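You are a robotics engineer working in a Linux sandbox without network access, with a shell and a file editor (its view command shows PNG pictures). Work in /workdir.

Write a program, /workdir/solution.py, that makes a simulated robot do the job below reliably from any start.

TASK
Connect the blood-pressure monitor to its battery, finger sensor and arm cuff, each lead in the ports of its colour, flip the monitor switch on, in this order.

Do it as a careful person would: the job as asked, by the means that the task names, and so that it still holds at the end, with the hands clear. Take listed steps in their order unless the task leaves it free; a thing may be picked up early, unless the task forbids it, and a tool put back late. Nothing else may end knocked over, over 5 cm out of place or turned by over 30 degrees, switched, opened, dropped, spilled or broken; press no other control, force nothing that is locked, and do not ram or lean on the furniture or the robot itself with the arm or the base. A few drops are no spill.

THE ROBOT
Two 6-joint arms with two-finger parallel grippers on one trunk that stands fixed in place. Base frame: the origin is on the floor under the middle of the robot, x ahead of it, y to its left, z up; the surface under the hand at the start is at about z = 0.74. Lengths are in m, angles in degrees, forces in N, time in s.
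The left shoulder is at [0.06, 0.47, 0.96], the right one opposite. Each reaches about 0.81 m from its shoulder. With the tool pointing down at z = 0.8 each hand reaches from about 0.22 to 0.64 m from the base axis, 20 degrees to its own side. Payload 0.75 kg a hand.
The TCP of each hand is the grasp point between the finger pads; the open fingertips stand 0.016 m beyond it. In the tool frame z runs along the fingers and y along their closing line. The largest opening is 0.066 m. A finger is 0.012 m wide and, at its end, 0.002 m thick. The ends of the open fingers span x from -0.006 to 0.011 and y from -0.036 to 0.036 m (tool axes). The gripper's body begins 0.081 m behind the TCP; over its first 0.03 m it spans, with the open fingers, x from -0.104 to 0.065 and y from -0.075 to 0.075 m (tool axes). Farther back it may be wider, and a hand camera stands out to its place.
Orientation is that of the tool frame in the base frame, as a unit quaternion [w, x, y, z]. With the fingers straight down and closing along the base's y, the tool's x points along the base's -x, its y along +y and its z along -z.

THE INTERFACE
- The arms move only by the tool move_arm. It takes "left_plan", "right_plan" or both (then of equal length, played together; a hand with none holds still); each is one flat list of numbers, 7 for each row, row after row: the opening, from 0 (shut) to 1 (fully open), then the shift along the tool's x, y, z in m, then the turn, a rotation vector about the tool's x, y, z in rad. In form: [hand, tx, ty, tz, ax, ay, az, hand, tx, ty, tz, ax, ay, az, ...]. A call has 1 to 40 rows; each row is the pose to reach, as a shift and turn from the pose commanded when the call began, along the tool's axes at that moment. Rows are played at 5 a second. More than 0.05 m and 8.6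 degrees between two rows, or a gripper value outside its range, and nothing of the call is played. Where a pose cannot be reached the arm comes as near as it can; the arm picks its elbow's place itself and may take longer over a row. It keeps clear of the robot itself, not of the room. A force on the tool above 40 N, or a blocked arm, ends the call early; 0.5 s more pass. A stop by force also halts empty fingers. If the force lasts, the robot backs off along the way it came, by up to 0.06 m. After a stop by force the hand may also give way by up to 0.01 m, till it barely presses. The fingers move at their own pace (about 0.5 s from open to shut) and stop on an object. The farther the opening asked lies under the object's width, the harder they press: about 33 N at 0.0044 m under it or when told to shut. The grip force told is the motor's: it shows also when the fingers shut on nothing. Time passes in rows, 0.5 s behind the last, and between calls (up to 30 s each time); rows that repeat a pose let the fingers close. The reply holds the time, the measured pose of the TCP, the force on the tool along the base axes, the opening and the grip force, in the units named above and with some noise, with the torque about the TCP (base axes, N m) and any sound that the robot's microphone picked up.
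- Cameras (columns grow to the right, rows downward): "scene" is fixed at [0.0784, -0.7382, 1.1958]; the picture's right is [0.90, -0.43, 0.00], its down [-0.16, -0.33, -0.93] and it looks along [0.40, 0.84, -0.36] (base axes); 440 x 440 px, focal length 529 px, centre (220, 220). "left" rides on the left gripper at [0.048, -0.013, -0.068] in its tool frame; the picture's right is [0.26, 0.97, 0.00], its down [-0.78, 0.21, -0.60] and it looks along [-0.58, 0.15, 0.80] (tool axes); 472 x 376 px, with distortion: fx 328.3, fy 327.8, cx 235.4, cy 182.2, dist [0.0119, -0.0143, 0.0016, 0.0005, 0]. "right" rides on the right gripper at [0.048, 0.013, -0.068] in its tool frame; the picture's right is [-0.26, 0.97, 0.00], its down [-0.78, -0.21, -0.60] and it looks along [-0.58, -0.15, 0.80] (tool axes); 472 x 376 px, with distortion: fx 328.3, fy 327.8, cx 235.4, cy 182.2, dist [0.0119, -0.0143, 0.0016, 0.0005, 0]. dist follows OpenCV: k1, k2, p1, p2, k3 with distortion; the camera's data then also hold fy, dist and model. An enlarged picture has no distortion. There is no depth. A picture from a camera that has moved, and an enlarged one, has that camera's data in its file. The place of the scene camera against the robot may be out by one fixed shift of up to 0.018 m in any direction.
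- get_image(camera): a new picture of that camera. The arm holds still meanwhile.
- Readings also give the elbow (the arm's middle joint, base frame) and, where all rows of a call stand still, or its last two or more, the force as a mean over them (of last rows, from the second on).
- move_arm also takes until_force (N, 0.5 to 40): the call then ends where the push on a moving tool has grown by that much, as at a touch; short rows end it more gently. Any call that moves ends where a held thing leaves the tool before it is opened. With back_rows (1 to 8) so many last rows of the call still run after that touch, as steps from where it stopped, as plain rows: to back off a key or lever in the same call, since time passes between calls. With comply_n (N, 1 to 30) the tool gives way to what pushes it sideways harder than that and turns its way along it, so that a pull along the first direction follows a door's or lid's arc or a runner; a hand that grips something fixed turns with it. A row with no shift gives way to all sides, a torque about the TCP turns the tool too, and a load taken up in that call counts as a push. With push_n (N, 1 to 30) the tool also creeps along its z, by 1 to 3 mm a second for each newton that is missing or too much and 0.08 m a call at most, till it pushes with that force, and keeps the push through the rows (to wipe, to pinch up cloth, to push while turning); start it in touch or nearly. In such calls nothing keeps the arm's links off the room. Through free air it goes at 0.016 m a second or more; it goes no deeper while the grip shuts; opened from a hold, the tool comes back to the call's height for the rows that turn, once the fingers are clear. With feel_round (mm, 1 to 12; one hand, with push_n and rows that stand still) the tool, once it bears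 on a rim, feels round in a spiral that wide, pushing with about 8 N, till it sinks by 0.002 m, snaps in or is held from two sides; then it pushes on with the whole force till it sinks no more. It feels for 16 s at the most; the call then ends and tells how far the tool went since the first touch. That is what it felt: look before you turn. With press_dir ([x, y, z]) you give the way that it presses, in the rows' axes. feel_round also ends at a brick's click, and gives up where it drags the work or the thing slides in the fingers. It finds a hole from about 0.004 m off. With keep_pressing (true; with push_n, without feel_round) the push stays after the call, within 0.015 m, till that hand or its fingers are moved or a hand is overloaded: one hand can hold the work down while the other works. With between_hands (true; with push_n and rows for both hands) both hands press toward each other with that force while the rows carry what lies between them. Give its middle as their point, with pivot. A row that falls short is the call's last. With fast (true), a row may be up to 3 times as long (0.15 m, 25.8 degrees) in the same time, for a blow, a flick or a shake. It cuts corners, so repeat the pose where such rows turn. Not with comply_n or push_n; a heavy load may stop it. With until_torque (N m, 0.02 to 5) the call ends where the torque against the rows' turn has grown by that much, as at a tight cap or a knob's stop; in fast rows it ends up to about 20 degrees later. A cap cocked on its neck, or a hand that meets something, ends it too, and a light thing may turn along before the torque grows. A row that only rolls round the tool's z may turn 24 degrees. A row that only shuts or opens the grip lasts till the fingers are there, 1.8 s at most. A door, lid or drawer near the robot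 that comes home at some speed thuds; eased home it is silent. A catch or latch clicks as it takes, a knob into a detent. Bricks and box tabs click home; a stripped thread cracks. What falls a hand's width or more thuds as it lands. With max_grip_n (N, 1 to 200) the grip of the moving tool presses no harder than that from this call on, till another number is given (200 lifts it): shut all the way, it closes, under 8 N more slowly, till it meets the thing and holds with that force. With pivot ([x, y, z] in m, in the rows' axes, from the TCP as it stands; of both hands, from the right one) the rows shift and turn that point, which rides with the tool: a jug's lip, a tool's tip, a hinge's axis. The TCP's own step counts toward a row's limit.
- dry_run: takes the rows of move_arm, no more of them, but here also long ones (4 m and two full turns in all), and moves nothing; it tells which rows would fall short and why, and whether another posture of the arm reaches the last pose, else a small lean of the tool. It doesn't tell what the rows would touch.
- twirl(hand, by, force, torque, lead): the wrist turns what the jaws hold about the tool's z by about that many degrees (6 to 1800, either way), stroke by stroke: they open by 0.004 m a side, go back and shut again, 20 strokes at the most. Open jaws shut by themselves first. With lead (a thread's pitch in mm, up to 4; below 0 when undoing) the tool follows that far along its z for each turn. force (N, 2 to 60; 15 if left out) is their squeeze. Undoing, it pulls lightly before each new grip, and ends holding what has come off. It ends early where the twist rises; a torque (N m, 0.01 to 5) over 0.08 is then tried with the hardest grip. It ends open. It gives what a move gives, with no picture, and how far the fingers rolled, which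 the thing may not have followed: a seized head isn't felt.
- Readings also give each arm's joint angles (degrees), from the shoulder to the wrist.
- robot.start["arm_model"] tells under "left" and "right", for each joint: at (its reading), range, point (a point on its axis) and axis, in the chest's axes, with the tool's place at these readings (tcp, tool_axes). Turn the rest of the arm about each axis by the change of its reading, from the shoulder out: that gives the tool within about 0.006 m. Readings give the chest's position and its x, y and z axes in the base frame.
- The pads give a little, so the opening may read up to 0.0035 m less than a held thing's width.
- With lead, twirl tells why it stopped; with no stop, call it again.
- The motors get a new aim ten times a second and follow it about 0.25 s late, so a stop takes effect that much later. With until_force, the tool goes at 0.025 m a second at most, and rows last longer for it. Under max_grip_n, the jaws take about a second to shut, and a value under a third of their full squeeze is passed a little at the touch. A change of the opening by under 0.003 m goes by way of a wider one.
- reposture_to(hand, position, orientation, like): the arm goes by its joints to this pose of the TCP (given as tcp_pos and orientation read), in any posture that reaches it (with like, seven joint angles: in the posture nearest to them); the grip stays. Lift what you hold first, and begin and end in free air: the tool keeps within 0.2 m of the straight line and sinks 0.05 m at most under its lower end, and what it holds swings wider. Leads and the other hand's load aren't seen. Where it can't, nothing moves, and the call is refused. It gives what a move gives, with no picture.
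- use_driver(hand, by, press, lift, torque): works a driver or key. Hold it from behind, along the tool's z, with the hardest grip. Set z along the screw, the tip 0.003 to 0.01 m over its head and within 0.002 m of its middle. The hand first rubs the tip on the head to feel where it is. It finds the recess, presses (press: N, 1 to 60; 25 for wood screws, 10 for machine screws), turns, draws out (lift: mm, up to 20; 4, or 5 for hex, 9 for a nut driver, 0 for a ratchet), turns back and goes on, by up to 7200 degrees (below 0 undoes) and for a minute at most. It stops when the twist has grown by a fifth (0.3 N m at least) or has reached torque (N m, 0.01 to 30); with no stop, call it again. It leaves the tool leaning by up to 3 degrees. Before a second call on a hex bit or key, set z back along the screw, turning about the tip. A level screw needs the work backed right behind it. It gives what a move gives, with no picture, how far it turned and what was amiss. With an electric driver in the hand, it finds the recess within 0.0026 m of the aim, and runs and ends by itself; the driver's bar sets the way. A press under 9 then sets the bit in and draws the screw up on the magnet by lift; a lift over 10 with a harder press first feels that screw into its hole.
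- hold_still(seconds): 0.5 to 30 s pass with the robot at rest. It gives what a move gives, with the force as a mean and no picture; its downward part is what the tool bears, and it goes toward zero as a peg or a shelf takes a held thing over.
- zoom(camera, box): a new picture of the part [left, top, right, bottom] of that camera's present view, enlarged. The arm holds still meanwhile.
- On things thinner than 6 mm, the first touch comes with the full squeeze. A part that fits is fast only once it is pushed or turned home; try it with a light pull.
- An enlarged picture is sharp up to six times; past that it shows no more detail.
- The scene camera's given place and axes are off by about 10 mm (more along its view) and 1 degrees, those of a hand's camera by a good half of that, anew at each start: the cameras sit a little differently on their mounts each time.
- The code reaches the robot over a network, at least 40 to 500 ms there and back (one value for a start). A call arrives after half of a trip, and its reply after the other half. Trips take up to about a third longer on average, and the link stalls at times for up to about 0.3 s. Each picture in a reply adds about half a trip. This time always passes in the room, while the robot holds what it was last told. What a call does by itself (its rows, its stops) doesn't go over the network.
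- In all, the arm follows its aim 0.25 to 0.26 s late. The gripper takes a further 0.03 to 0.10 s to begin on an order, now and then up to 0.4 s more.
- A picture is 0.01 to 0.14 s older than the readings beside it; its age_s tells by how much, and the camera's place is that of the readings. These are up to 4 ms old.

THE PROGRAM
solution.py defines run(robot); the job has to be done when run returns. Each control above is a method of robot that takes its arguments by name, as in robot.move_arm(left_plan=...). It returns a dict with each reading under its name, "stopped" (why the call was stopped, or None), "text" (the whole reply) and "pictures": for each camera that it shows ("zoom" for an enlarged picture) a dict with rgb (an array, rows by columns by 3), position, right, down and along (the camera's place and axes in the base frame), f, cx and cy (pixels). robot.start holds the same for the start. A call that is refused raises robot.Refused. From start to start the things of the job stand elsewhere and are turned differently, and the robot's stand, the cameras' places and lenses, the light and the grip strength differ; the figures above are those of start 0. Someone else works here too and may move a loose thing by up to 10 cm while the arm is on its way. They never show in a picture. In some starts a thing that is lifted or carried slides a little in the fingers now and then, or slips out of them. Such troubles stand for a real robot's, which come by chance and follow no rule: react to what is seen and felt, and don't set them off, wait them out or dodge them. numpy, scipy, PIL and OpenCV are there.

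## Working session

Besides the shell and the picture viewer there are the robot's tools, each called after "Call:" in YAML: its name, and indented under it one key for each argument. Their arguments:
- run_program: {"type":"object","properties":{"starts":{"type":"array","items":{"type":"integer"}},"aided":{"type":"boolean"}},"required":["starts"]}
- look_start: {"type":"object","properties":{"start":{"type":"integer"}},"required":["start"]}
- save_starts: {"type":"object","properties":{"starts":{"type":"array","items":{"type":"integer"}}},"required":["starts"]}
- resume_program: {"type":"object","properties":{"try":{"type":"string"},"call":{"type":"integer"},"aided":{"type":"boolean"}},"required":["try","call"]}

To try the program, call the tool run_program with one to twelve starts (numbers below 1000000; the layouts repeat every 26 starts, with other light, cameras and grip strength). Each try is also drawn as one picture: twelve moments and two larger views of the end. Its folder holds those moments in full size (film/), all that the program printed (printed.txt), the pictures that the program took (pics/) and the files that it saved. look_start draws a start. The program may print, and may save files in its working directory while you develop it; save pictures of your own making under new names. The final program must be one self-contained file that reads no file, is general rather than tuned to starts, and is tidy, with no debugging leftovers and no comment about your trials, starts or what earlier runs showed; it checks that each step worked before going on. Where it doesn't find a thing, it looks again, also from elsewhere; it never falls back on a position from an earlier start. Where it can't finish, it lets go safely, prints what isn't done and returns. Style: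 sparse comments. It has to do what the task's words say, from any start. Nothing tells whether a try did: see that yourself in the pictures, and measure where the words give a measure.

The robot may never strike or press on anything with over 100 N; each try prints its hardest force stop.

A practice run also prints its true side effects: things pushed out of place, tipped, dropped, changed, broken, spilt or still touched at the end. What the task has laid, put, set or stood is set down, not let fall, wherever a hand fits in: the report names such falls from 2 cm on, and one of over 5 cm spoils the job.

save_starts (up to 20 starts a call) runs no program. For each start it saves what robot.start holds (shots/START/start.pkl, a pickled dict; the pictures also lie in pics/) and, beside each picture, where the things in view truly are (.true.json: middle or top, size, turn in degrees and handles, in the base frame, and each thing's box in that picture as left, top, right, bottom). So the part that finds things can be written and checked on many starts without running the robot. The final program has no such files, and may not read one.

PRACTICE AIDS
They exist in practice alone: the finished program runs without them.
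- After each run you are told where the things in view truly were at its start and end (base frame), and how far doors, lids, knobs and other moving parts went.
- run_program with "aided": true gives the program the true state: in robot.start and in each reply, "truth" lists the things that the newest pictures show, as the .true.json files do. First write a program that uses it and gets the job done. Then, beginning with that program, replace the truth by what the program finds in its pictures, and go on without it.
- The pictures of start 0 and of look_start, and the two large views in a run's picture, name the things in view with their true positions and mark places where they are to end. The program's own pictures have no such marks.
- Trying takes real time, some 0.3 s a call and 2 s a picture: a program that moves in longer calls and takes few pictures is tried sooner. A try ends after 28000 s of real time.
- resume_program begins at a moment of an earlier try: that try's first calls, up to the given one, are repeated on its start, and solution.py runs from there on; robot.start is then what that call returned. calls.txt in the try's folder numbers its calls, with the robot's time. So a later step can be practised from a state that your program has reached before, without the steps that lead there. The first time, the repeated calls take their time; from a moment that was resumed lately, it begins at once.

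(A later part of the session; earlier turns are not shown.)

```bash
cd /workdir; ls; ls dev; wc -l dev/*.py
```

```text
__pycache__
dev
pics
runs
shots
solution.py
start0
a1.py
a2.py
a3.py
a4.py
a5.py
base.py
col.py
cv.py
dr.py
ds.py
ds016.pkl
dsl.py
e1.py
e5.py
f1.py
f2.py
f3.py
f4.py
f5.py
f6.py
f7.py
fpt.py
g1.py
g2.py
g3.py
g4.py
g5.py
g6.py
g7.py
h1.py
h2.py
h3.py
h4.py
h5.py
h6.py
h7.py
hh.py
hook.sh
hx.py
ins.py
j1.py
k1.py
k2.py
k3.py
lastpics.py
lay.py
lib_hand.py
lib_motion.py
lib_motion_v4.py
lib_vision.py
lib_vision_v3.py
lib_vision_v5.py
m.png
m0.png
m1.png
m2.png
m4.png
m8.png
mA.png
main.py
main_v2.py
main_v3.py
main_v4.py
main_v5.py
main_v6.py
mk.sh
mont.py
mounts.pkl
newfit.py
o1.py
o2.py
o3.py
o4.py
off.py
p1.py
pp.py
q1.py
q2.py
r1.py
r2.py
r3.py
r4.py
r5.py
rec.py
replay.py
rs.py
s1.py
s2.py
sl.py
sn.py
summ.py
sv.py
t1.py
t2.py
t3.py
t4.py
t5.py
t6.py
top.py
tp.py
tr.py
tx.py
util.py
v1.py
v2.py
v3.py
v4.py
x1.py
    12 dev/a1.py
    15 dev/a2.py
    15 dev/a3.py
    70 dev/a4.py
    16 dev/a5.py
    80 dev/base.py
    14 dev/col.py
    20 dev/cv.py
    17 dev/dr.py
    28 dev/ds.py
    13 dev/dsl.py
     7 dev/e1.py
    14 dev/e5.py
    31 dev/f1.py
    10 dev/f2.py
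    25 dev/f3.py
    15 dev/f4.py
    12 dev/f5.py
    13 dev/f6.py
    12 dev/f7.py
    19 dev/fpt.py
    24 dev/g1.py
    18 dev/g2.py
    11 dev/g3.py
     9 dev/g4.py
    20 dev/g5.py
    10 dev/g6.py
     5 dev/g7.py
    12 dev/h1.py
     9 dev/h2.py
    21 dev/h3.py
    25 dev/h4.py
    28 dev/h5.py
    17 dev/h6.py
    13 dev/h7.py
    20 dev/hh.py
     7 dev/hx.py
    35 dev/ins.py
    10 dev/j1.py
     8 dev/k1.py
    27 dev/k2.py
    17 dev/k3.py
     5 dev/lastpics.py
    17 dev/lay.py
    65 dev/lib_hand.py
   288 dev/lib_motion.py
   266 dev/lib_motion_v4.py
   442 dev/lib_vision.py
   412 dev/lib_vision_v3.py
   428 dev/lib_vision_v5.py
   780 dev/main.py
   404 dev/main_v2.py
   530 dev/main_v3.py
   594 dev/main_v4.py
   665 dev/main_v5.py
   721 dev/main_v6.py
    13 dev/mont.py
    73 dev/newfit.py
    11 dev/o1.py
    28 dev/o2.py
     4 dev/o3.py
     7 dev/o4.py
    50 dev/off.py
     8 dev/p1.py
    14 dev/pp.py
    15 dev/q1.py
     7 dev/q2.py
    19 dev/r1.py
    34 dev/r2.py
    14 dev/r3.py
     9 dev/r4.py
    12 dev/r5.py
    63 dev/rec.py
    10 dev/replay.py
    29 dev/rs.py
    15 dev/s1.py
    37 dev/s2.py
    15 dev/sl.py
     4 dev/sn.py
    16 dev/summ.py
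    12 dev/sv.py
    30 dev/t1.py
    50 dev/t2.py
    60 dev/t3.py
    60 dev/t4.py
    46 dev/t5.py
     5 dev/t6.py
    17 dev/top.py
     8 dev/tp.py
    10 dev/tr.py
    10 dev/tx.py
    26 dev/util.py
     3 dev/v1.py
     8 dev/v2.py
     6 dev/v3.py
     8 dev/v4.py
    22 dev/x1.py
  7309 total
```

```bash
cd /workdir; cat dev/main.py
```

```text
TILT = np.radians(45)
LEADS = {"black": "battery", "blue": "finger sensor", "orange": "arm cuff"}
LOOKOUTS = (0.26, 0.08, -0.08, -0.26)
PORT_HEIGHT = TABLE + 0.045
EASY = 0.85
SWINGS = (0, 0.12, 0.24, 0.35)
WIDE_SWINGS = (0, 0.25, 0.5, 0.75)
GRIPPED = np.array([0.0045, 0.0, 0.0115])


class PortLost(Failed):
    pass


class BadGrip(Failed):
    pass


def facing(axis, tilt=TILT, roll=0.0):
    """Tool axes for a plug that points along the axis."""
    return rot(axis * roll) @ rot(UP * yaw_of(axis)) @ rot([0, -np.arcsin(axis[2]), 0]) @ attitude(0, tilt)


def level(axis):
    return heading(yaw_of(axis))


def grasp_point(colour, centre, axis):
    return centre - 0.0045 * axis + (0.0185 - PLUGS[colour][0]) * across(axis)[1]


def ease_at(hand, centre, axis, roll=0.0):
    return hand.ease(centre - 0.0045 * axis + 0.011 * UP, facing(axis, roll=roll))


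def grip_ease(hand, centre, axis):
    """The ease of gripping a lying plug, which turns into the fingers if they come at it somewhat askew."""
    return max(ease_at(hand, centre, heading(yaw_of(axis) - swing * hand.sign)) - 0.4 * swing for swing in (0, SWINGS[-1]))


def easy_heading(hand, centre, axis, swings, back=0.0):
    """The axis, swung away from the hand's own side as far as the arm's reach calls for."""
    ways = [heading(yaw_of(axis) - swing * hand.sign) for swing in swings]
    return next((way for way in ways if ease_at(hand, centre - back * way, way) > EASY + 0.15), ways[-1])


class Port:
    def __init__(self, colour, centre):
        self.colour, self.centre, self.axis = colour, centre, heading(0)
        self.taken = self.light = self.hidden = False
        self.sightings, self.seen_at, self.drift = [], 0.0, np.zeros(3)

    def course(self):
        """The way in as the joints read it, which differs by some degrees from the axis that the camera sees."""
        return self.axis + self.drift

    def before(self, back):
        """Where the joints read a pin's tip that stands this far before the hole."""
        return self.centre - back * self.axis - (back + self.seen_at) * self.drift

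    def roll(self, hand):
        """Rolling the hand about the plug, toward its shoulder, spares a stretched arm."""
        return -0.26 * hand.sign * (ease_at(hand, self.centre - 0.012 * self.axis, self.axis) < 1.15)

    def ease(self, hand):
        return ease_at(hand, self.centre - 0.012 * self.axis, self.axis, self.roll(hand))

    def measure(self, hand, taken):
        """Close looks with the open hand, till the whole ring shows straight ahead."""
        centre, axis, asides = self.centre, level(self.axis), [0.045, -0.045]
        for back in (0.105, 0.085, 0.085, 0.085, 0.085):
            hand.move(centre - back * axis + 0.06 * UP, facing(axis))
            found = [f for f in find_rings(hand.look(), self.colour, centre, axis, 0.07)
                     if all(abs(f[1][1] - p.centre[1]) > 0.05 for p in taken)]
            if not found and not asides:
                break
            if not found:
                centre = self.centre + asides.pop() * across(axis)[0]
                continue
            _, guess, inward = max(found, key=lambda f: f[0] - 3 * np.linalg.norm(f[1] - centre))
            place, inward, share = refind_ring(hand.look_at(guess, 0.06), self.colour, guess, level(inward), 0.003,
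                                               spans=(0.004, 0.003, 0.002, 0.001))
            note('port', place * 1e3, inward * 57.3, round(share, 2))  #D
            if share < 0.6 or inward[0] < 0.75 or abs(inward[2]) > 0.17:
                centre = np.array([centre[0], guess[1], centre[2]])
            elif share > 0.8 and np.linalg.norm(place - centre) < 0.03 and inward @ axis > np.cos(0.15):
                self.centre, self.axis, self.seen_at = place, inward, -0.05
                return
            else:
                centre, axis = place, level(inward)
        raise PortLost("port not seen")

    def rehearse(self, hand):
        """Go the way in with the open hand, for where the fingers will hide the ring once they hold the plug."""
        ghost = Plug(hand, self.colour, hand.p + hand.R @ GRIPPED, hand.R @ held_axis(TILT), 0)
        hand.opening = 0.75
        way, self.sightings = ghost.line_up(self), []
        try:
            for back in (0, 0.034, 0.018, 0.005):
                if back:
                    hand.engage(ghost.tip(), self.before(back), self.axis, way)
                if not self.track(hand.look_at(self.centre, 0.06), ghost.point(), 0.012, 0.003):
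                    raise PortLost("port lost from sight")
        finally:
            hand.move(self.before(0.06) - hand.R @ ghost.tip(), step=0.015, touching=True)

    def track(self, view, tip, reach, depth_slack):
        """Find the ring anew, and learn how it seems to drift as a pin's tip comes nearer."""
        guess = self.centre + self.drift * ((tip - self.centre) @ self.axis - self.seen_at)
        centre, _, share = refind_ring(view, self.colour, guess, self.axis, reach, spans=(0.002, 0.001, 0.001),
                                       turn_slack=0.002, depth_slack=depth_slack)
        note('track', (centre - self.centre) * 1e3, round(share, 2), self.drift * 57.3)  #D
        if share < 0.14 or abs((centre - guess) @ self.axis) > 0.015:
            return False
        self.centre, self.seen_at = centre, (tip - centre) @ self.axis
        self.sightings.append((tip @ self.axis, centre))
        if len(self.sightings) > 2:
            slope = np.polyfit(*zip(*self.sightings), 1)[0]
            self.drift = np.clip(slope - (slope @ self.axis) * self.axis, -0.16, 0.16)
        return True


def held_axis(tilt):
    """In the tool frame, the axis of a level plug held with the tool at this tilt."""
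    return np.array([-np.cos(tilt), 0.0, np.sin(tilt)])


def plug_rims(colour, centre, axis):
    return np.vstack([circle(centre + k * HALF_BODY * axis, axis, PLUGS[colour][0])[0] for k in (-1, 1)])


def ring_shows(hand, colour):
    """The share of a port's rim that the camera sees past the fingers and a plug held in them."""
    view, axis, (radius, _, pin) = copy.copy(hand.mount), held_axis(TILT), PLUGS[colour]
    view.hand, view.load = (np.zeros(3), np.eye(3), 2 * radius), plug_rims(colour, GRIPPED, axis)
    rim = circle(GRIPPED + (HALF_BODY + pin + 0.034) * axis, axis, RING)[0]
    return 1 - sample(view.finger_mask(), view.pixels(rim)).mean()


class Plug:
    """A plug in a hand; its middle and tilt are in the tool frame."""

    def __init__(self, hand, colour, centre, axis, clarity):
        self.hand, self.colour, self.clarity = hand, colour, clarity
        self.radius, _, self.pin = PLUGS[colour]
        self.centre, axis = hand.R.T @ (centre - hand.p) * [1, 0, 1], hand.R.T @ axis
        self.tilt = self.aimed_tilt = np.arctan2(axis[2], -axis[0])
        self.trail = [(hand.p, hand.R)]

    def tip(self):
        return self.centre + (HALF_BODY + self.pin) * held_axis(self.tilt)

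    def point(self):
        return self.hand.p + self.hand.R @ self.tip()

    def held(self):
        return self.hand.gap > 2 * self.radius - 0.004

    def look(self):
        """A picture past the plug, from which its place in the fingers is also taken anew."""
        hand, upright = self.hand, attitude(0, TILT)
        if not self.held() or hand.gap > 2 * self.radius + 0.0005:
            raise BadGrip("plug not gripped cleanly")
        view = hand.look_at(hand.p + hand.R @ self.centre + 0.003 * UP, 0.06)
        p, R, _ = view.hand
        local = view.moved(upright @ R.T, -upright @ R.T @ p)
        centre, axis, clarity = fit_close(local, self.colour, upright @ self.centre, upright @ held_axis(self.tilt),
                                          (0.0005, 0.007, 0.008, 0.35, 0.01))
        points, _, out = plug_edges(local, self.colour, centre, axis)
        hidden = sample(other_colours(view, self.colour), local.pixels(points - 0.0015 * out)).mean()
        note('held', centre * 1e3, round(45 - np.degrees(np.arcsin(axis[2])), 1), int(clarity * 100), round(hidden, 2), round(hand.gap * 1e3, 1))  #D
        if hidden > 0.1 or clarity < 0.48 * self.clarity:
            raise BadGrip("plug not clear in the fingers")
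        if abs(axis[2]) > 0.2 or not -0.0155 < centre[2] < -0.007 or abs(centre[0] - 0.003) > 0.008:
            raise Failed("plug slid in the fingers")
        centre, sight = upright.T @ centre, unit(self.centre - hand.mount.p)
        self.centre = centre - np.clip(0.6 * (centre - self.centre) @ sight, -0.001, 0.001) * sight
        self.tilt = TILT - np.arcsin(axis[2])
        view.load = p + plug_rims(self.colour, centre, held_axis(self.tilt)) @ R.T
        return view

    def askew(self):
        return abs(self.tilt - self.aimed_tilt) > 0.045

    def offset(self, port):
        """How deep the pin's tip is in the port, and how far it is off its axis."""
        off = self.point() - port.centre
        depth = off @ port.axis
        return depth, off - depth * port.axis - (depth - port.seen_at) * port.drift

    def watch(self, port, reach=0.003, depth_slack=0.00002):
        view = self.look()
        if port.hidden:
            port.track(view, self.point(), 0.002, 0.00002)
        return port.hidden or port.track(view, self.point(), reach, depth_slack)

    def carry(self, p, R=None):
        self.hand.move(p, R, step=0.015)
        self.trail.append((self.hand.p, self.hand.R))

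    def line_up(self, port):
        """Stand off the port with the wrist already set for the entry; gives each joint's way in."""
        hand, R, self.aimed_tilt = self.hand, facing(port.axis, self.tilt, port.roll(self.hand)), self.tilt
        path = hand.line(port.centre + 0.003 * port.axis - R @ self.tip(), R, 0.02)
        if path is None:
            raise OutOfReach("port out of reach")
        q = path[-1]
        way = np.sign(np.linalg.solve(hand.kin.forward(q)[2], np.r_[port.axis, 0, 0, 0]))
        for _ in range(4):
            p, R, J = hand.kin.forward(q)
            q[:3] += np.linalg.solve(J[:3, :3], port.before(0.05) - p - R @ self.tip())
        hand.move(*hand.kin.forward(q)[:2], step=0.01)
        return way

    def approach(self, port, way):
        if not port.hidden:
            port.sightings = []
        if not self.watch(port, 0.016, 0.003):
            raise PortLost("port lost from sight")
        for back, *reach in ((0.034, 0.01, 0.002), (0.02, 0.005)):
            if self.askew():
                return False
            self.hand.engage(self.tip(), port.before(back), port.axis, way)
            seen = self.watch(port, *reach)
            note('aim', round(self.offset(port)[0] * 1e3, 1), self.offset(port)[1] * 1e3)  #D
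        if not seen:
            raise PortLost("port lost from sight")
        return True

    def feed(self, port, way):
        """Steer the pin into the hole in small steps, till it is in or bears on something."""
        hand, looks, behind = self.hand, [-0.0015, -0.0045, -0.01], 0.0
        for _ in range(32):
            if looks and self.offset(port)[0] > looks[-1]:
                looks.pop()
                self.watch(port)
            depth, aside = self.offset(port)
            note('  feed', round(depth * 1e3, 1), aside * 1e3, round(behind * 1e3, 1), hand.force)  #D
            if self.askew() or depth > -0.003 and np.linalg.norm(aside) > 0.003:
                return False
            if depth > 0.004 or behind > 0.002:
                return depth > -0.004
            step = np.clip(-0.2 * depth, 0.0008, 0.003)
            hand.creep(self.tip(), step * port.course() - 0.6 * aside, port.axis, way)
            behind = max(0.85 * behind + min(step + depth - self.offset(port)[0], 0.001), 0)
        return False

    def feel(self, port):
        """Feel round for a hole that the pin has just missed."""
        hand, depth = self.hand, self.offset(port)[0]
        hand.play([hand.qc] * 3, push_n=6, feel_round=3, press_dir=held_axis(self.tilt).tolist())
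        note('  FEEL', round(self.offset(port)[0] * 1e3, 1), self.offset(port)[1] * 1e3, hand.heard)  #D
        return self.offset(port)[0] > depth + 0.0015

    def press(self, port, way, force, most, until, down=0.0):
        """Press along the pin's axis, harder wherever it stalls, up to a depth or till it snaps home."""
        hand, R, base = self.hand, self.hand.R, self.hand.p
        depth, step = self.offset(port)[0], 0.001
        for _ in range(30):
            if "snap" in hand.heard or force > most or depth > until:
                break
            hand.lean(base + ((hand.p - base) @ port.axis + step) * port.course(), R, way, force * port.course() - down * UP)
            gain, depth = self.offset(port)[0] - depth, self.offset(port)[0]
            note('  push', round(force), round(depth * 1e3, 1), self.offset(port)[1] * 1e3, hand.force, hand.heard)  #D
            force += np.clip(3 - 1700 * gain, 0, 2.5)
            step = np.clip(gain + 0.0005, 0.001, 0.0015 if port.light else 0.003)

    def straighten(self, port):
        """Turn the plug about its pin till its nose dips a little: one that rides up in the fingers jams."""
        hand, (side, top) = self.hand, across(port.axis)
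        for _ in range(3):
            self.look()
            axis = hand.R @ held_axis(self.tilt)
            error = np.arcsin(axis @ top) + (0.035 if port.light else 0.01)
            note('  straighten', round(np.degrees(error), 1))  #D
            if abs(error) < 0.018:
                break
            turn, pivot = rot(side * error), self.point() - 0.003 * axis
            hand.move(pivot + turn @ (hand.p - pivot), turn @ hand.R, step=0.004, touching=True)

    def enter(self, port, way):
        self.press(port, way, 2, 7.5, until=0.006)
        return self.offset(port)[0] > (0.0045 if port.light else 0.0035)

    def seat(self, port, way):
        hand, slid = self.hand, 0.0
        for stroke in range(3):
            if (stroke or port.light) and "snap" not in hand.heard:
                self.straighten(port)
            # Bearing down on the pin keeps a light device from sliding away.
            self.press(port, way, 5, 16.5 + 2.5 * stroke, self.pin + 0.005, down=4.0 * port.light)
            hand.relax()
            if "snap" not in hand.heard and slid < 0.02:
                slid += self.gauge(port)
                port.light |= slid > 0.004
            if "snap" in hand.heard or slid > 0.02:
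                break
        return "snap" in hand.heard

    def gauge(self, port):
        """Follow a port that has given way under the push; gives how far it went."""
        view = self.look()
        depth, clarity = ring_behind(view, self.colour, self.point(), self.hand.R @ held_axis(self.tilt), self.pin + 0.004)
        slid = max(self.offset(port)[0] - depth - 0.001, 0.0) if clarity > 0.5 else 0.0
        note('  SLID', round(depth * 1e3, 1), round(clarity, 2), round(slid * 1e3, 1))  #D
        port.centre = port.centre + slid * port.course()
        return slid
< truncated lines 310-496 >
...       found = [f for f in find_plugs(view, colour) if f[2][0] > -0.5][:max(2 - len(self.taken(colour)), 1)]
        return sorted(((view.on_level(view.pixels(c), TABLE + 0.007)[0], level(a), view) for _, c, a in found), key=lambda f: -f[0][1])

    def loose_plugs(self, colour):
        """The lead's loose plugs from left to right: middle, axis and the view that shows each."""
        best, places = [], [self.near[colour] + d for d in (0, 0.05, -0.05, 0.09, -0.09)] + list(LOOKOUTS)
        for y in np.clip(places, -0.3, 0.3):
            found = self.lying(self.lookout(y), colour)
            note('loose', colour, round(y, 2), *[((c * 1e3).astype(int).tolist(), int(np.degrees(yaw_of(a)))) for c, a, _ in found])  #D
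            if len(found) == len(best) == 1 and np.linalg.norm(found[0][0] - best[0][0]) > 0.1:
                found = sorted(found + best, key=lambda f: -f[0][1])
            best = max(best, found, key=len)
            if len(best) + len(self.taken(colour)) >= 2:
                break
        if not best:
            raise Failed("plug not found")
        self.near[colour] = np.mean([f[0][1] for f in best])
        return best

    def free_spots(self, colour, plug, aim, wanted):
        """Places near the aim at which the wanted hand can grip a plug, the best first, with the heading its lead gives it there."""
        centre, axis, view = plug
        others = [c for _, c, _ in find_plugs(view, colour) if np.linalg.norm((c - centre)[:2]) > 0.03]
        crowded, spots = clutter(view, colour), []
        for dx, dy in itertools.product((-0.03, -0.015, 0, 0.015), np.arange(-0.04, 0.041, 0.01)):
            spot = np.array([aim[0] + dx, aim[1] + dy, centre[2]])
            way = level(spot - centre + 0.17 * axis)
            cost = 0.3 * abs(dx) + abs(dy) + 0.15 * max(1.1 - grip_ease(wanted, spot, way), 0)
            cost += 2 * sum(max(0.05 - abs((spot - c) @ across(way)[0]), 0) for c in others if abs(c[0] - spot[0]) < 0.07)
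            cost += 0.5 * sample(crowded, view.pixels(footprint(spot, way, 0.03, 0.03, 0.026))).mean()
            spots.append((cost, spot, way))
        return [spot[1:] for spot in sorted(spots, key=lambda s: s[0])]

    def move_plug(self, colour, lying, side, aim, wanted, lift=0.025):
        """Lay a plug near the aim, where the wanted hand can get at it; gives where that is."""
        centre, axis, _ = lying
        goal = np.r_[aim[:2], centre[2]]
        hand = max(self.hands, key=lambda h: min(grip_ease(h, centre, axis), ease_at(h, goal, heading(-0.5 * h.sign)) + 0.1))
        self.take(hand)
        plug = pick(hand, colour, centre, axis, side)
        try:
            # The work posture reads places differently from the lookout, so only the shift is carried over.
            start, drift = hand.p, hand.p + hand.R @ plug.centre - centre
            options = ((spot, heading(yaw_of(way) / 2 - swing * hand.sign))
                       for spot, way in self.free_spots(colour, lying, goal, wanted) for swing in (0, 0.2, 0.4, 0.6))
            spot, way = next(((s, a) for s, a in options if ease_at(hand, s + drift, a) > EASY + 0.1),
                             ((centre + goal) / 2, level(hand.R[:, 2])))
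            note('move', hand.side, spot * 1e3, round(np.degrees(yaw_of(way))), drift * 1e3)  #D
            R = facing(way, plug.tilt)
            plug.carry(start + lift * UP)
            plug.carry(start + spot - centre + lift * UP, R)
            plug.set_down(start + spot - centre, R)
        except Failed:
            plug.put_back()
            raise
        finally:
            let_go(hand)
        return spot

    def berth(self, view, side, axis):
        """Where the cuff lead's left (1) or right (-1) plug is safe from the other leads: between their loops, or inside the blue one."""
        power, pulse, cuff = self.monitor_ports()
        port = cuff if side > 0 else pulse
        rings = [c for _, c, _ in find_rings(view, port.colour, port.centre, heading(0), 0.07) if abs(c[1] - port.centre[1]) < 0.065]
        x, y, _ = min(rings, key=lambda c: abs(c[1] - port.centre[1]), default=port.centre)
        return np.array([np.clip(x - 0.12, 0.38, 0.44), y - 0.06 * power.axis[1] - (0.052 + 0.02 * axis[1]) * (side < 0)])

    def stow(self, early):
        """Lay the cuff lead's plugs where the other leads will not hang over them; early on, only if they bar the battery lead."""
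        plugs = self.loose_plugs("orange")
        at, aims = {1: plugs[0][0], -1: plugs[-1][0]}, {side: self.berth(plugs[0][2], side, plugs[0][1]) for side in (1, -1)}
        note('stow', aims[1] * 1e3, aims[-1] * 1e3)  #D
        if len(plugs) < 2 or early and at[1][1] < aims[1][1] + 0.02:
            return
        for side in (-1, 1) if at[-1][1] > aims[-1][1] else (1, -1):
            for aside in (0, 0.02, 0.06, -0.04):
                view, wanted = self.lookout((at[side][1] + aims[side][1]) / 2 + aside), self.hands[side < 0]
                plugs = self.lying(view, "orange")[::side]
                if not plugs or len(plugs) < 2 and abs(plugs[0][0][1] - at[side][1]) > abs(plugs[0][0][1] - at[-side][1]):
                    continue
                at[side], axis, _ = plugs[0]
                aim = self.berth(view, side, axis) - [0.04 * early, 0]
                note('loose', side, aim * 1e3, *[((c * 1e3).astype(int).tolist(), int(np.degrees(yaw_of(a)))) for c, a, _ in plugs])  #D
                if np.all(np.abs(at[side][:2] - aim) < [0.055, 0.02]) and grip_ease(wanted, at[side], axis) > EASY + 0.1:
                    break
                try:
                    at[side] = self.move_plug("orange", plugs[0], side, aim, wanted)
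                except Failed as error:
                    note('FAILED stow', error)  #D
                    continue
        self.near["orange"] = (at[1][1] + at[-1][1]) / 2

    def next_end(self, colour):
        """The plug to take next, which of two it is, and its port."""
        ports, plugs = [p for p in self.ports[colour] if not p.taken], self.loose_plugs(colour)
        if len(plugs) == 1:
            return plugs[0], 0, min(ports, key=lambda p: np.linalg.norm(p.centre - plugs[0][0]))
        # First the end that need not pass the other plug, else the one with the shorter way.
        k = min((0, 1), key=lambda k: np.linalg.norm(ports[k].centre - plugs[k][0])
                + ((ports[k].centre[1] - plugs[1 - k][0][1]) * (1 - 2 * k) < 0))
        return plugs[k], 1 - 2 * k, ports[k]

    def bring(self, plug, port):
        """Carry a plug before its port: along a lane in front of the devices, or high over the sensor's lead."""
        hand, start = plug.hand, plug.hand.p
        front = min(p.centre[0] for ports in self.ports.values() for p in ports)
        hurdle = min((p.centre for p in self.taken("blue")), key=lambda c: c[1], default=None)
        if plug.colour == "orange" and port.centre[1] < hurdle[1] < start[1] + 0.04:
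            lane, height = min(start[0], hurdle[0] - 0.085), start[2] + 0.09
            way = easy_heading(hand, np.array([lane, start[1], TABLE]), heading(-0.1), WIDE_SWINGS)
            plug.carry(start + 0.006 * UP)
            plug.carry([lane, start[1], start[2] + 0.012], facing(way, plug.tilt))
            for y, way in ((start[1], way), (hurdle[1] - 0.06, heading(-0.1))):
                plug.carry([lane, y, height], facing(way, plug.tilt))
                plug.look()
            plug.carry([lane, port.centre[1], height - 0.02], facing(level(port.axis), plug.tilt))
            # The lead has been drawn along by now, so a plug that has to be laid down stays on this side.
            below = port.centre - 0.1 * level(port.axis) - (PORT_HEIGHT - TABLE - plug.radius) * UP
            plug.trail = [(below - hand.R @ plug.centre, hand.R)]
            return
        plug.carry(start + 0.033 * UP)
        plug.look()
        if abs(start[1] - port.centre[1]) > 0.07:
            lane, height = min(start[0], front - 0.115), hand.p[2] + 0.028 * (plug.colour == "orange")
            plug.carry([lane, start[1], height])
            plug.carry([lane, port.centre[1], height], facing(level(port.axis)))

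    def connect_end(self, colour, trouble, may_free):
        lying, side, port = self.next_end(colour)
        centre, axis, view = lying
        least = EASY + 0.25 * isinstance(trouble, OutOfReach)
        hand = max(self.hands, key=lambda h: min(port.ease(h), grip_ease(h, centre, axis)) + 0.01 * port.ease(h))
        if port.ease(hand) < EASY - 0.2 or grip_ease(hand, centre, axis) < least:
            hand = max(self.hands, key=port.ease)
            if grip_ease(hand, centre, axis) < least:
                self.move_plug(colour, lying, side, (0.39, 0.05 + 0.02 * hand.sign), hand)
                return
        out = way_out(view, colour, centre, axis, 0.015 if isinstance(trouble, BadGrip) else 0.05)
        if may_free and out is not None:
            note('CROSSED', out * 10)  #D
            aim = centre + 0.03 * out
            aim[0] = min(aim[0], max(centre[0] - 0.03, 0.42))
            self.move_plug(colour, lying, side, aim, hand, lift=0.004)
            return
        port.light = colour == "blue" and port not in self.monitor_ports()
        self.take(hand)
        port.measure(hand, self.taken(colour))
        port.hidden = isinstance(trouble, PortLost) or ring_shows(hand, colour) < 0.22
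        if port.hidden:
            port.rehearse(hand)
        plug = pick(hand, colour, centre, axis, side)
        try:
            self.bring(plug, port)
            plug.insert(port)
        except Failed:
            plug.put_back()
            raise
        finally:
            let_go(hand)
        if side:
            self.near[colour] = 2 * self.near[colour] - centre[1]

    def connect(self, colour):
        trouble = None
        for attempt in range(12):
            if len(self.taken(colour)) == 2:
                return
            note('==', colour)  #D
            try:
                if isinstance(trouble, PortLost) or len(self.ports[colour]) < 2:
                    self.survey([colour], 0.04 * (attempt % 3 - 1))
                if len(self.ports[colour]) == 2:
                    self.connect_end(colour, trouble, may_free=attempt % 3 < 2)
                trouble = None
            except Failed as error:
                note('FAILED', colour, error)  #D
                trouble = error
        if len(self.taken(colour)) < 2:
            raise Failed(f"the {colour} lead would not go in")

    def mend(self):
        """Put back any plug that was heard to come out."""
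        if not any(hand.popped for hand in self.hands):
            return
        for hand in self.hands:
            hand.popped = False
        views = [self.lookout(y) for y in LOOKOUTS]
        for colour in LEADS:
            plugs = [f for view in views for f in self.lying(view, colour)]
            if plugs and len(self.taken(colour)) == 2:
                note('FAILED popped', colour)  #D
                min(self.ports[colour], key=lambda p: np.linalg.norm(p.centre - plugs[0][0])).taken = False
                self.near[colour] = plugs[0][0][1]
                self.connect(colour)

    def find_switch(self):
        ports = self.monitor_ports()
        axis = level(sum(p.axis for p in ports))
        guess = np.mean([p.centre for p in ports], axis=0) + 0.04 * axis + 0.13 * UP
        self.clear_hands()
        hand = self.hands[int(guess[1] < 0.14)]
        for aside in (-0.06, 0.0, -0.12, 0.06):
            target = guess + aside * across(axis)[0]
            way = level(target - hand.kin.points[0])
            hand.move(target - 0.12 * way + 0.10 * UP, attitude(yaw_of(way), 0.55))
            view = hand.look()
            if found := find_rocker(view, guess[2], yaw_of(axis)):
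                return hand, view.on_level(view.pixels(found[0]), (guess[2] + found[0][2]) / 2)[0], found[1]
        raise Failed("switch not found")

    def flip_switch(self):
        hand, top, R = self.find_switch()
        way = level(top - hand.kin.points[0])
        pose, finger = attitude(yaw_of(way), TILT), np.array([0.0087, 0, 0.0154])

        def observe():
            found = find_rocker(hand.look_at(top, 0.075), top[2], yaw_of(R[:, 0]))
            if not found and (rough := find_rocker(hand.look(), top[2], yaw_of(R[:, 0]))):
                found = find_rocker(hand.look_at(rough[0], 0.075), rough[0][2], yaw_of(R[:, 0]))
            note('rocker', found and (found[0] * 1e3, found[1][2] * 57.3, found[2]))  #D
            return found if found and found[2] else None

        def stand_over():
            for back, up in ((0.045, 0.04), (0.07, 0.05), (0.035, 0.025)):
                hand.move(top - back * way + up * UP, pose, 0.01)
                if found := observe():
                    return found
            raise Failed("switch not clear")

        top, R, mark = stand_over()
        if R[2, 1] * mark < 0:
            return True
        hand.grip(0)
        try:
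            hand.move(top + np.sign(mark) * 0.011 * R[:, 1] + 0.016 * UP - 0.015 * way - pose @ finger, pose, 0.008)
            top, R, _ = observe() or (top, R, mark)
            spot = top + np.sign(mark) * 0.011 * R[:, 1] - pose @ finger
            hand.move(spot + 0.016 * UP, pose, 0.005)
            hand.settle(spot + 0.016 * UP)
            path = hand.line(spot - 0.018 * UP, pose, 0.003)
            if path is None:
                raise OutOfReach("switch out of reach")
            lead, hand.heard = hand.lead(np.clip((path[-1] - path[0]) / 0.01, -1, 1)), ""
            for part in np.split(path, range(7, len(path), 2)):
                hand.play(part + lead)
                note('  press', (hand.p - spot) * 1e3, hand.force, hand.heard)  #D
                if "click" in hand.heard or hand.force[2] > 22:
                    break
        finally:
            hand.move(hand.p + 0.03 * UP, pose, 0.012, touching=True)
            hand.grip(MAX_GAP)
        top, R, mark = stand_over()
        return R[2, 1] * mark < 0

    def switch_on(self):
        for _ in range(4):
            try:
                if self.flip_switch():
                    return
            except Failed as error:
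                note('FAILED switch', error)  #D
                continue
        raise Failed("the switch is not seen to be on")


def run(robot):
    job = Job(robot)
    left = [f"{colour} lead to the {device}" for colour, device in LEADS.items()] + ["monitor switch"]
    try:
        job.prepare()
        for colour in LEADS:
            if colour != "orange":
                with suppress(Failed):
                    job.stow(early=colour == "black")
            job.connect(colour)
            job.mend()
            left.pop(0)
        job.switch_on()
        left.pop(0)
        note('taken ALL')  #D
    except (Failed, robot.Refused) as error:
        print(f"Not done: {', '.join(left)} ({error})")
    for hand in job.hands:
        with suppress(Failed, robot.Refused):
            hand.rise()
```

```bash
cd /workdir; sed -n 305,500p dev/main.py
```

```text
        depth, clarity = ring_behind(view, self.colour, self.point(), self.hand.R @ held_axis(self.tilt), self.pin + 0.004)
        slid = max(self.offset(port)[0] - depth - 0.001, 0.0) if clarity > 0.5 else 0.0
        note('  SLID', round(depth * 1e3, 1), round(clarity, 2), round(slid * 1e3, 1))  #D
        port.centre = port.centre + slid * port.course()
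        return slid

    def insert(self, port):
        hand = self.hand
        for attempt in range(2 if port.hidden else 4):
            way = self.line_up(port)
            hand.heard = ""
            try:
                port.taken = (self.approach(port, way) and self.feed(port, way)
                              and (self.enter(port, way) or attempt > 0 and self.feel(port) and self.enter(port, way))
                              and self.seat(port, way))
            finally:
                if not port.taken:
                    note('MISS', self.colour)  #D
                    hand.move(hand.p - max(self.offset(port)[0] + 0.03, 0.005) * port.course(), step=0.004, touching=True)
            if port.taken:
                return
        raise Failed("plug would not go home")

    def put_back(self):
        if self.held():
            for p, R in self.trail[:0:-1]:
                self.hand.move(p, R, step=0.015, touching=True)
            self.set_down(*self.trail[0])

    def set_down(self, p, R):
        self.hand.move(p + 0.008 * UP, R, step=0.008, touching=True)
        self.hand.move(p - 0.001 * UP, R, step=0.004, touching=True)
        self.hand.relax()


def let_go(hand):
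    hand.grip(0.028)
    hand.move(hand.p - 0.025 * level(hand.R[:, 2]) + 0.045 * UP, step=0.012, touching=True)


def sight(hand, colour, centre, axis, side):
    """Find a plug again from close by; side tells which of two is meant: 1 the left one, -1 the right one."""
    aim, asides, seen = centre, [-0.05, 0.05][::side or -1], None
    for _ in range(5):
        way = easy_heading(hand, aim + 0.05 * UP, axis, WIDE_SWINGS, back=0.078)
        hand.move(aim - 0.078 * way + 0.062 * UP, facing(way))
        view = hand.look()
        found = [f[1:] for f in find_plugs(view, colour, yaw_of(axis)) if np.linalg.norm(f[1] - centre) < 0.14][:2]
        note('plugs', *[((f[0] * 1e3).astype(int).tolist(), int(np.degrees(yaw_of(f[1])))) for f in found])  #D
        if found:
            place, way = max(found, key=lambda f: side * f[0][1] if side else -np.linalg.norm(f[0] - centre))
            place = (place + view.on_level(view.pixels(place), centre[2])[0]) / 2
        # A lone plug that lies well over to the wrong side may be the lead's other end.
        if found and not (aim is centre and len(found) == 1 and side * (centre - place)[1] > 0.03):
            seen = place, level(way)
            if np.linalg.norm((place - aim)[:2]) < (0.03 if len(found) > abs(side) else 0.018):
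                break
            aim, axis = np.r_[place[:2], centre[2]], level(way)
        elif seen or not asides:
            break
        else:
            aim = centre + asides.pop() * across(axis)[0]
    if not seen:
        raise Failed("plug not seen")
    return seen


def pick(hand, colour, centre, axis, side):
    hand.opening = 1.0
    centre, axis = sight(hand, colour, centre, axis, side)
    swing = rot(UP * wrap(yaw_of(easy_heading(hand, centre, axis, SWINGS)) - yaw_of(axis)))
    reaches = [(0.006, 0.006, 0.025, 0.18, 0.11), (0.016, 0.016, 0.009, 0.055, 0.06)] + 3 * [(0.009, 0.009, 0.008, 0.03, 0.06)]
    for k, reach in enumerate(reaches):
        view = hand.look_at(centre, 0.065)
        fit = fit_close(view, colour, centre, axis, reach)
        if fit[2] < 0.45:
            fit = max(fit, fit_close(view, colour, centre, axis, (0.02, 0.02, 0.012, 0.11, 0.21)), key=lambda f: f[2])
        centre, axis, clarity = fit
        note('plug', hand.R.T @ (centre - hand.p) * 1e3, hand.R.T @ axis * 57.3, int(clarity * 100), hand.force)  #D
        if clarity < 0.3:
            raise BadGrip("plug not clear")
        way = swing @ axis
        goal = grasp_point(colour, centre, way)
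        if k == 4 or k > 1 and np.linalg.norm(goal - hand.p) < 0.002:
            break
        hand.opening = (0.03 if k else 0.042) / MAX_GAP
        if k == 0:
            hand.move(goal + 0.045 * UP - 0.01 * way, facing(level(way)), 0.015)
            hand.move(goal + 0.02 * UP - 0.01 * way, facing(level(way)), 0.008)
        elif k == 1:
            hand.move(goal + 0.004 * UP, facing(way), 0.005, touching=True)
        if k:
            hand.settle(goal)
            if hand.bearing():
                hand.relax()
    plug = Plug(hand, colour, centre, way, clarity)
    note('lying', plug.centre * 1e3, round(np.degrees(plug.tilt), 1), round(np.degrees(yaw_of(swing[:, 0]))))  #D
    if hand.grip(0)["stopped"]:
        hand.grip(0)
    return plug


def footprint(centre, axis, behind, ahead, half_width):
    a, b = np.meshgrid(np.arange(-behind, ahead, 0.002), np.arange(-half_width, half_width + 0.001, 0.002))
    return centre + a.reshape(-1, 1) * axis + b.reshape(-1, 1) * across(axis)[0]


def clutter(view, colour):
    """Where leads of the other colours show, leaving out this lead's own shadow."""
    own = cv2.dilate((tint(view, colour) > 0.4).astype(np.uint8), np.ones((7, 7), np.uint8))
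    dark = (tint(view, "black") > 0.7) * (1 - own) * (colour != "black")
    return np.maximum(other_colours(view, colour), dark) * (1 - view.finger_mask())


def way_out(view, colour, centre, axis, limit):
    """The direction that frees a plug from another lead where the fingers have to go; None if it lies clear."""
    spots = footprint(centre, axis, 0.018, 0.012, 0.017)
    crossed = sample(clutter(view, colour), view.pixels(spots)) > 0.5
    note('cover', round(crossed.mean(), 2))  #D
    return unit(centre - 0.003 * axis - spots[crossed].mean(0)) if crossed.mean() > limit else None


class Job:
    def __init__(self, robot):
        self.hands = [Hand(robot, "left"), Hand(robot, "right")]
        self.ports = {colour: [] for colour in LEADS}
        self.near = dict.fromkeys(LEADS, 0.0)
        self.mismatch = np.zeros(3)

    def lookout(self, y):
        hand, other = self.hands if y > 0 else self.hands[::-1]
        other.rise()
        hand.rise(y - 0.04 * hand.sign)
        return hand.look(-hand.sign * self.mismatch / 2)

    def clear_hands(self):
        for hand in self.hands:
            hand.rise()

    def take(self, hand):
        self.hands[hand.sign > 0].rise()
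        hand.stoop()

    def prepare(self):
        self.clear_hands()
        for hand in self.hands:
            for y in (0.24, 0.18, 0.12):
                hand.rise(y * hand.sign)
                if hand.calibrate():
                    break
        self.align()
        self.survey(LEADS)

    def align(self):
        """The two hands read the same place differently; the monitor's blue port, which both see, tells by how much."""
        places = []
        for hand in self.hands:
            view = self.lookout(0.03 * hand.sign)
            rings = find_rings(view, "blue", np.array([0.52, 0.0, PORT_HEIGHT]), heading(0), 0.1)
            if rings := [c for share, c, _ in rings if share > 0.8]:
                places.append(max(view.on_level(view.pixels(rings), PORT_HEIGHT), key=lambda c: c[1]))
        if len(places) == 2 and np.linalg.norm(places[0] - places[1]) < 0.08:
            self.mismatch = places[0] - places[1]
        note('mismatch', np.array(places) * 1e3)  #D

    def survey(self, colours, aside=0.0):
        views = [self.lookout(y + aside) for y in LOOKOUTS]
        for colour in colours:
            rings = [f for y, view in zip(LOOKOUTS, views)
                     for f in find_rings(view, colour, np.array([0.52, y, PORT_HEIGHT]), heading(0), 0.13)]
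            note(colour, *[(float(round(f[0], 2)), (f[1] * 1e3).astype(int).tolist()) for f in rings])  #D
            ports = self.taken(colour)
            known = [p.centre[1] for p in self.ports[colour]]
            for _, centre, _ in sorted(rings, key=lambda f: min((2 * abs(f[1][1] - y) for y in known), default=0) - f[0]):
                if all(abs(centre[1] - p.centre[1]) > 0.065 for p in ports):
                    ports.append(Port(colour, np.r_[centre[:2], PORT_HEIGHT]))
            self.ports[colour] = sorted(ports[:2], key=lambda p: -p.centre[1])
            plugs = max((self.lying(view, colour) for view in views), key=len)
            if plugs:
                self.near[colour] = np.mean([f[0][1] for f in plugs])

    def taken(self, colour):
        return [p for p in self.ports[colour] if p.taken]

    def monitor_ports(self):
        """The ports of the three colours that stand closest together."""
        if not all(self.ports.values()):
            raise PortLost("port not found")
        return min(itertools.product(*self.ports.values()), key=lambda t: np.ptp([p.centre[1] for p in t]))

    def lying(self, view, colour):
        found = [f for f in find_plugs(view, colour) if f[2][0] > -0.5][:max(2 - len(self.taken(colour)), 1)]
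        return sorted(((view.on_level(view.pixels(c), TABLE + 0.007)[0], level(a), view) for _, c, a in found), key=lambda f: -f[0][1])

    def loose_plugs(self, colour):
        """The lead's loose plugs from left to right: middle, axis and the view that shows each."""
```

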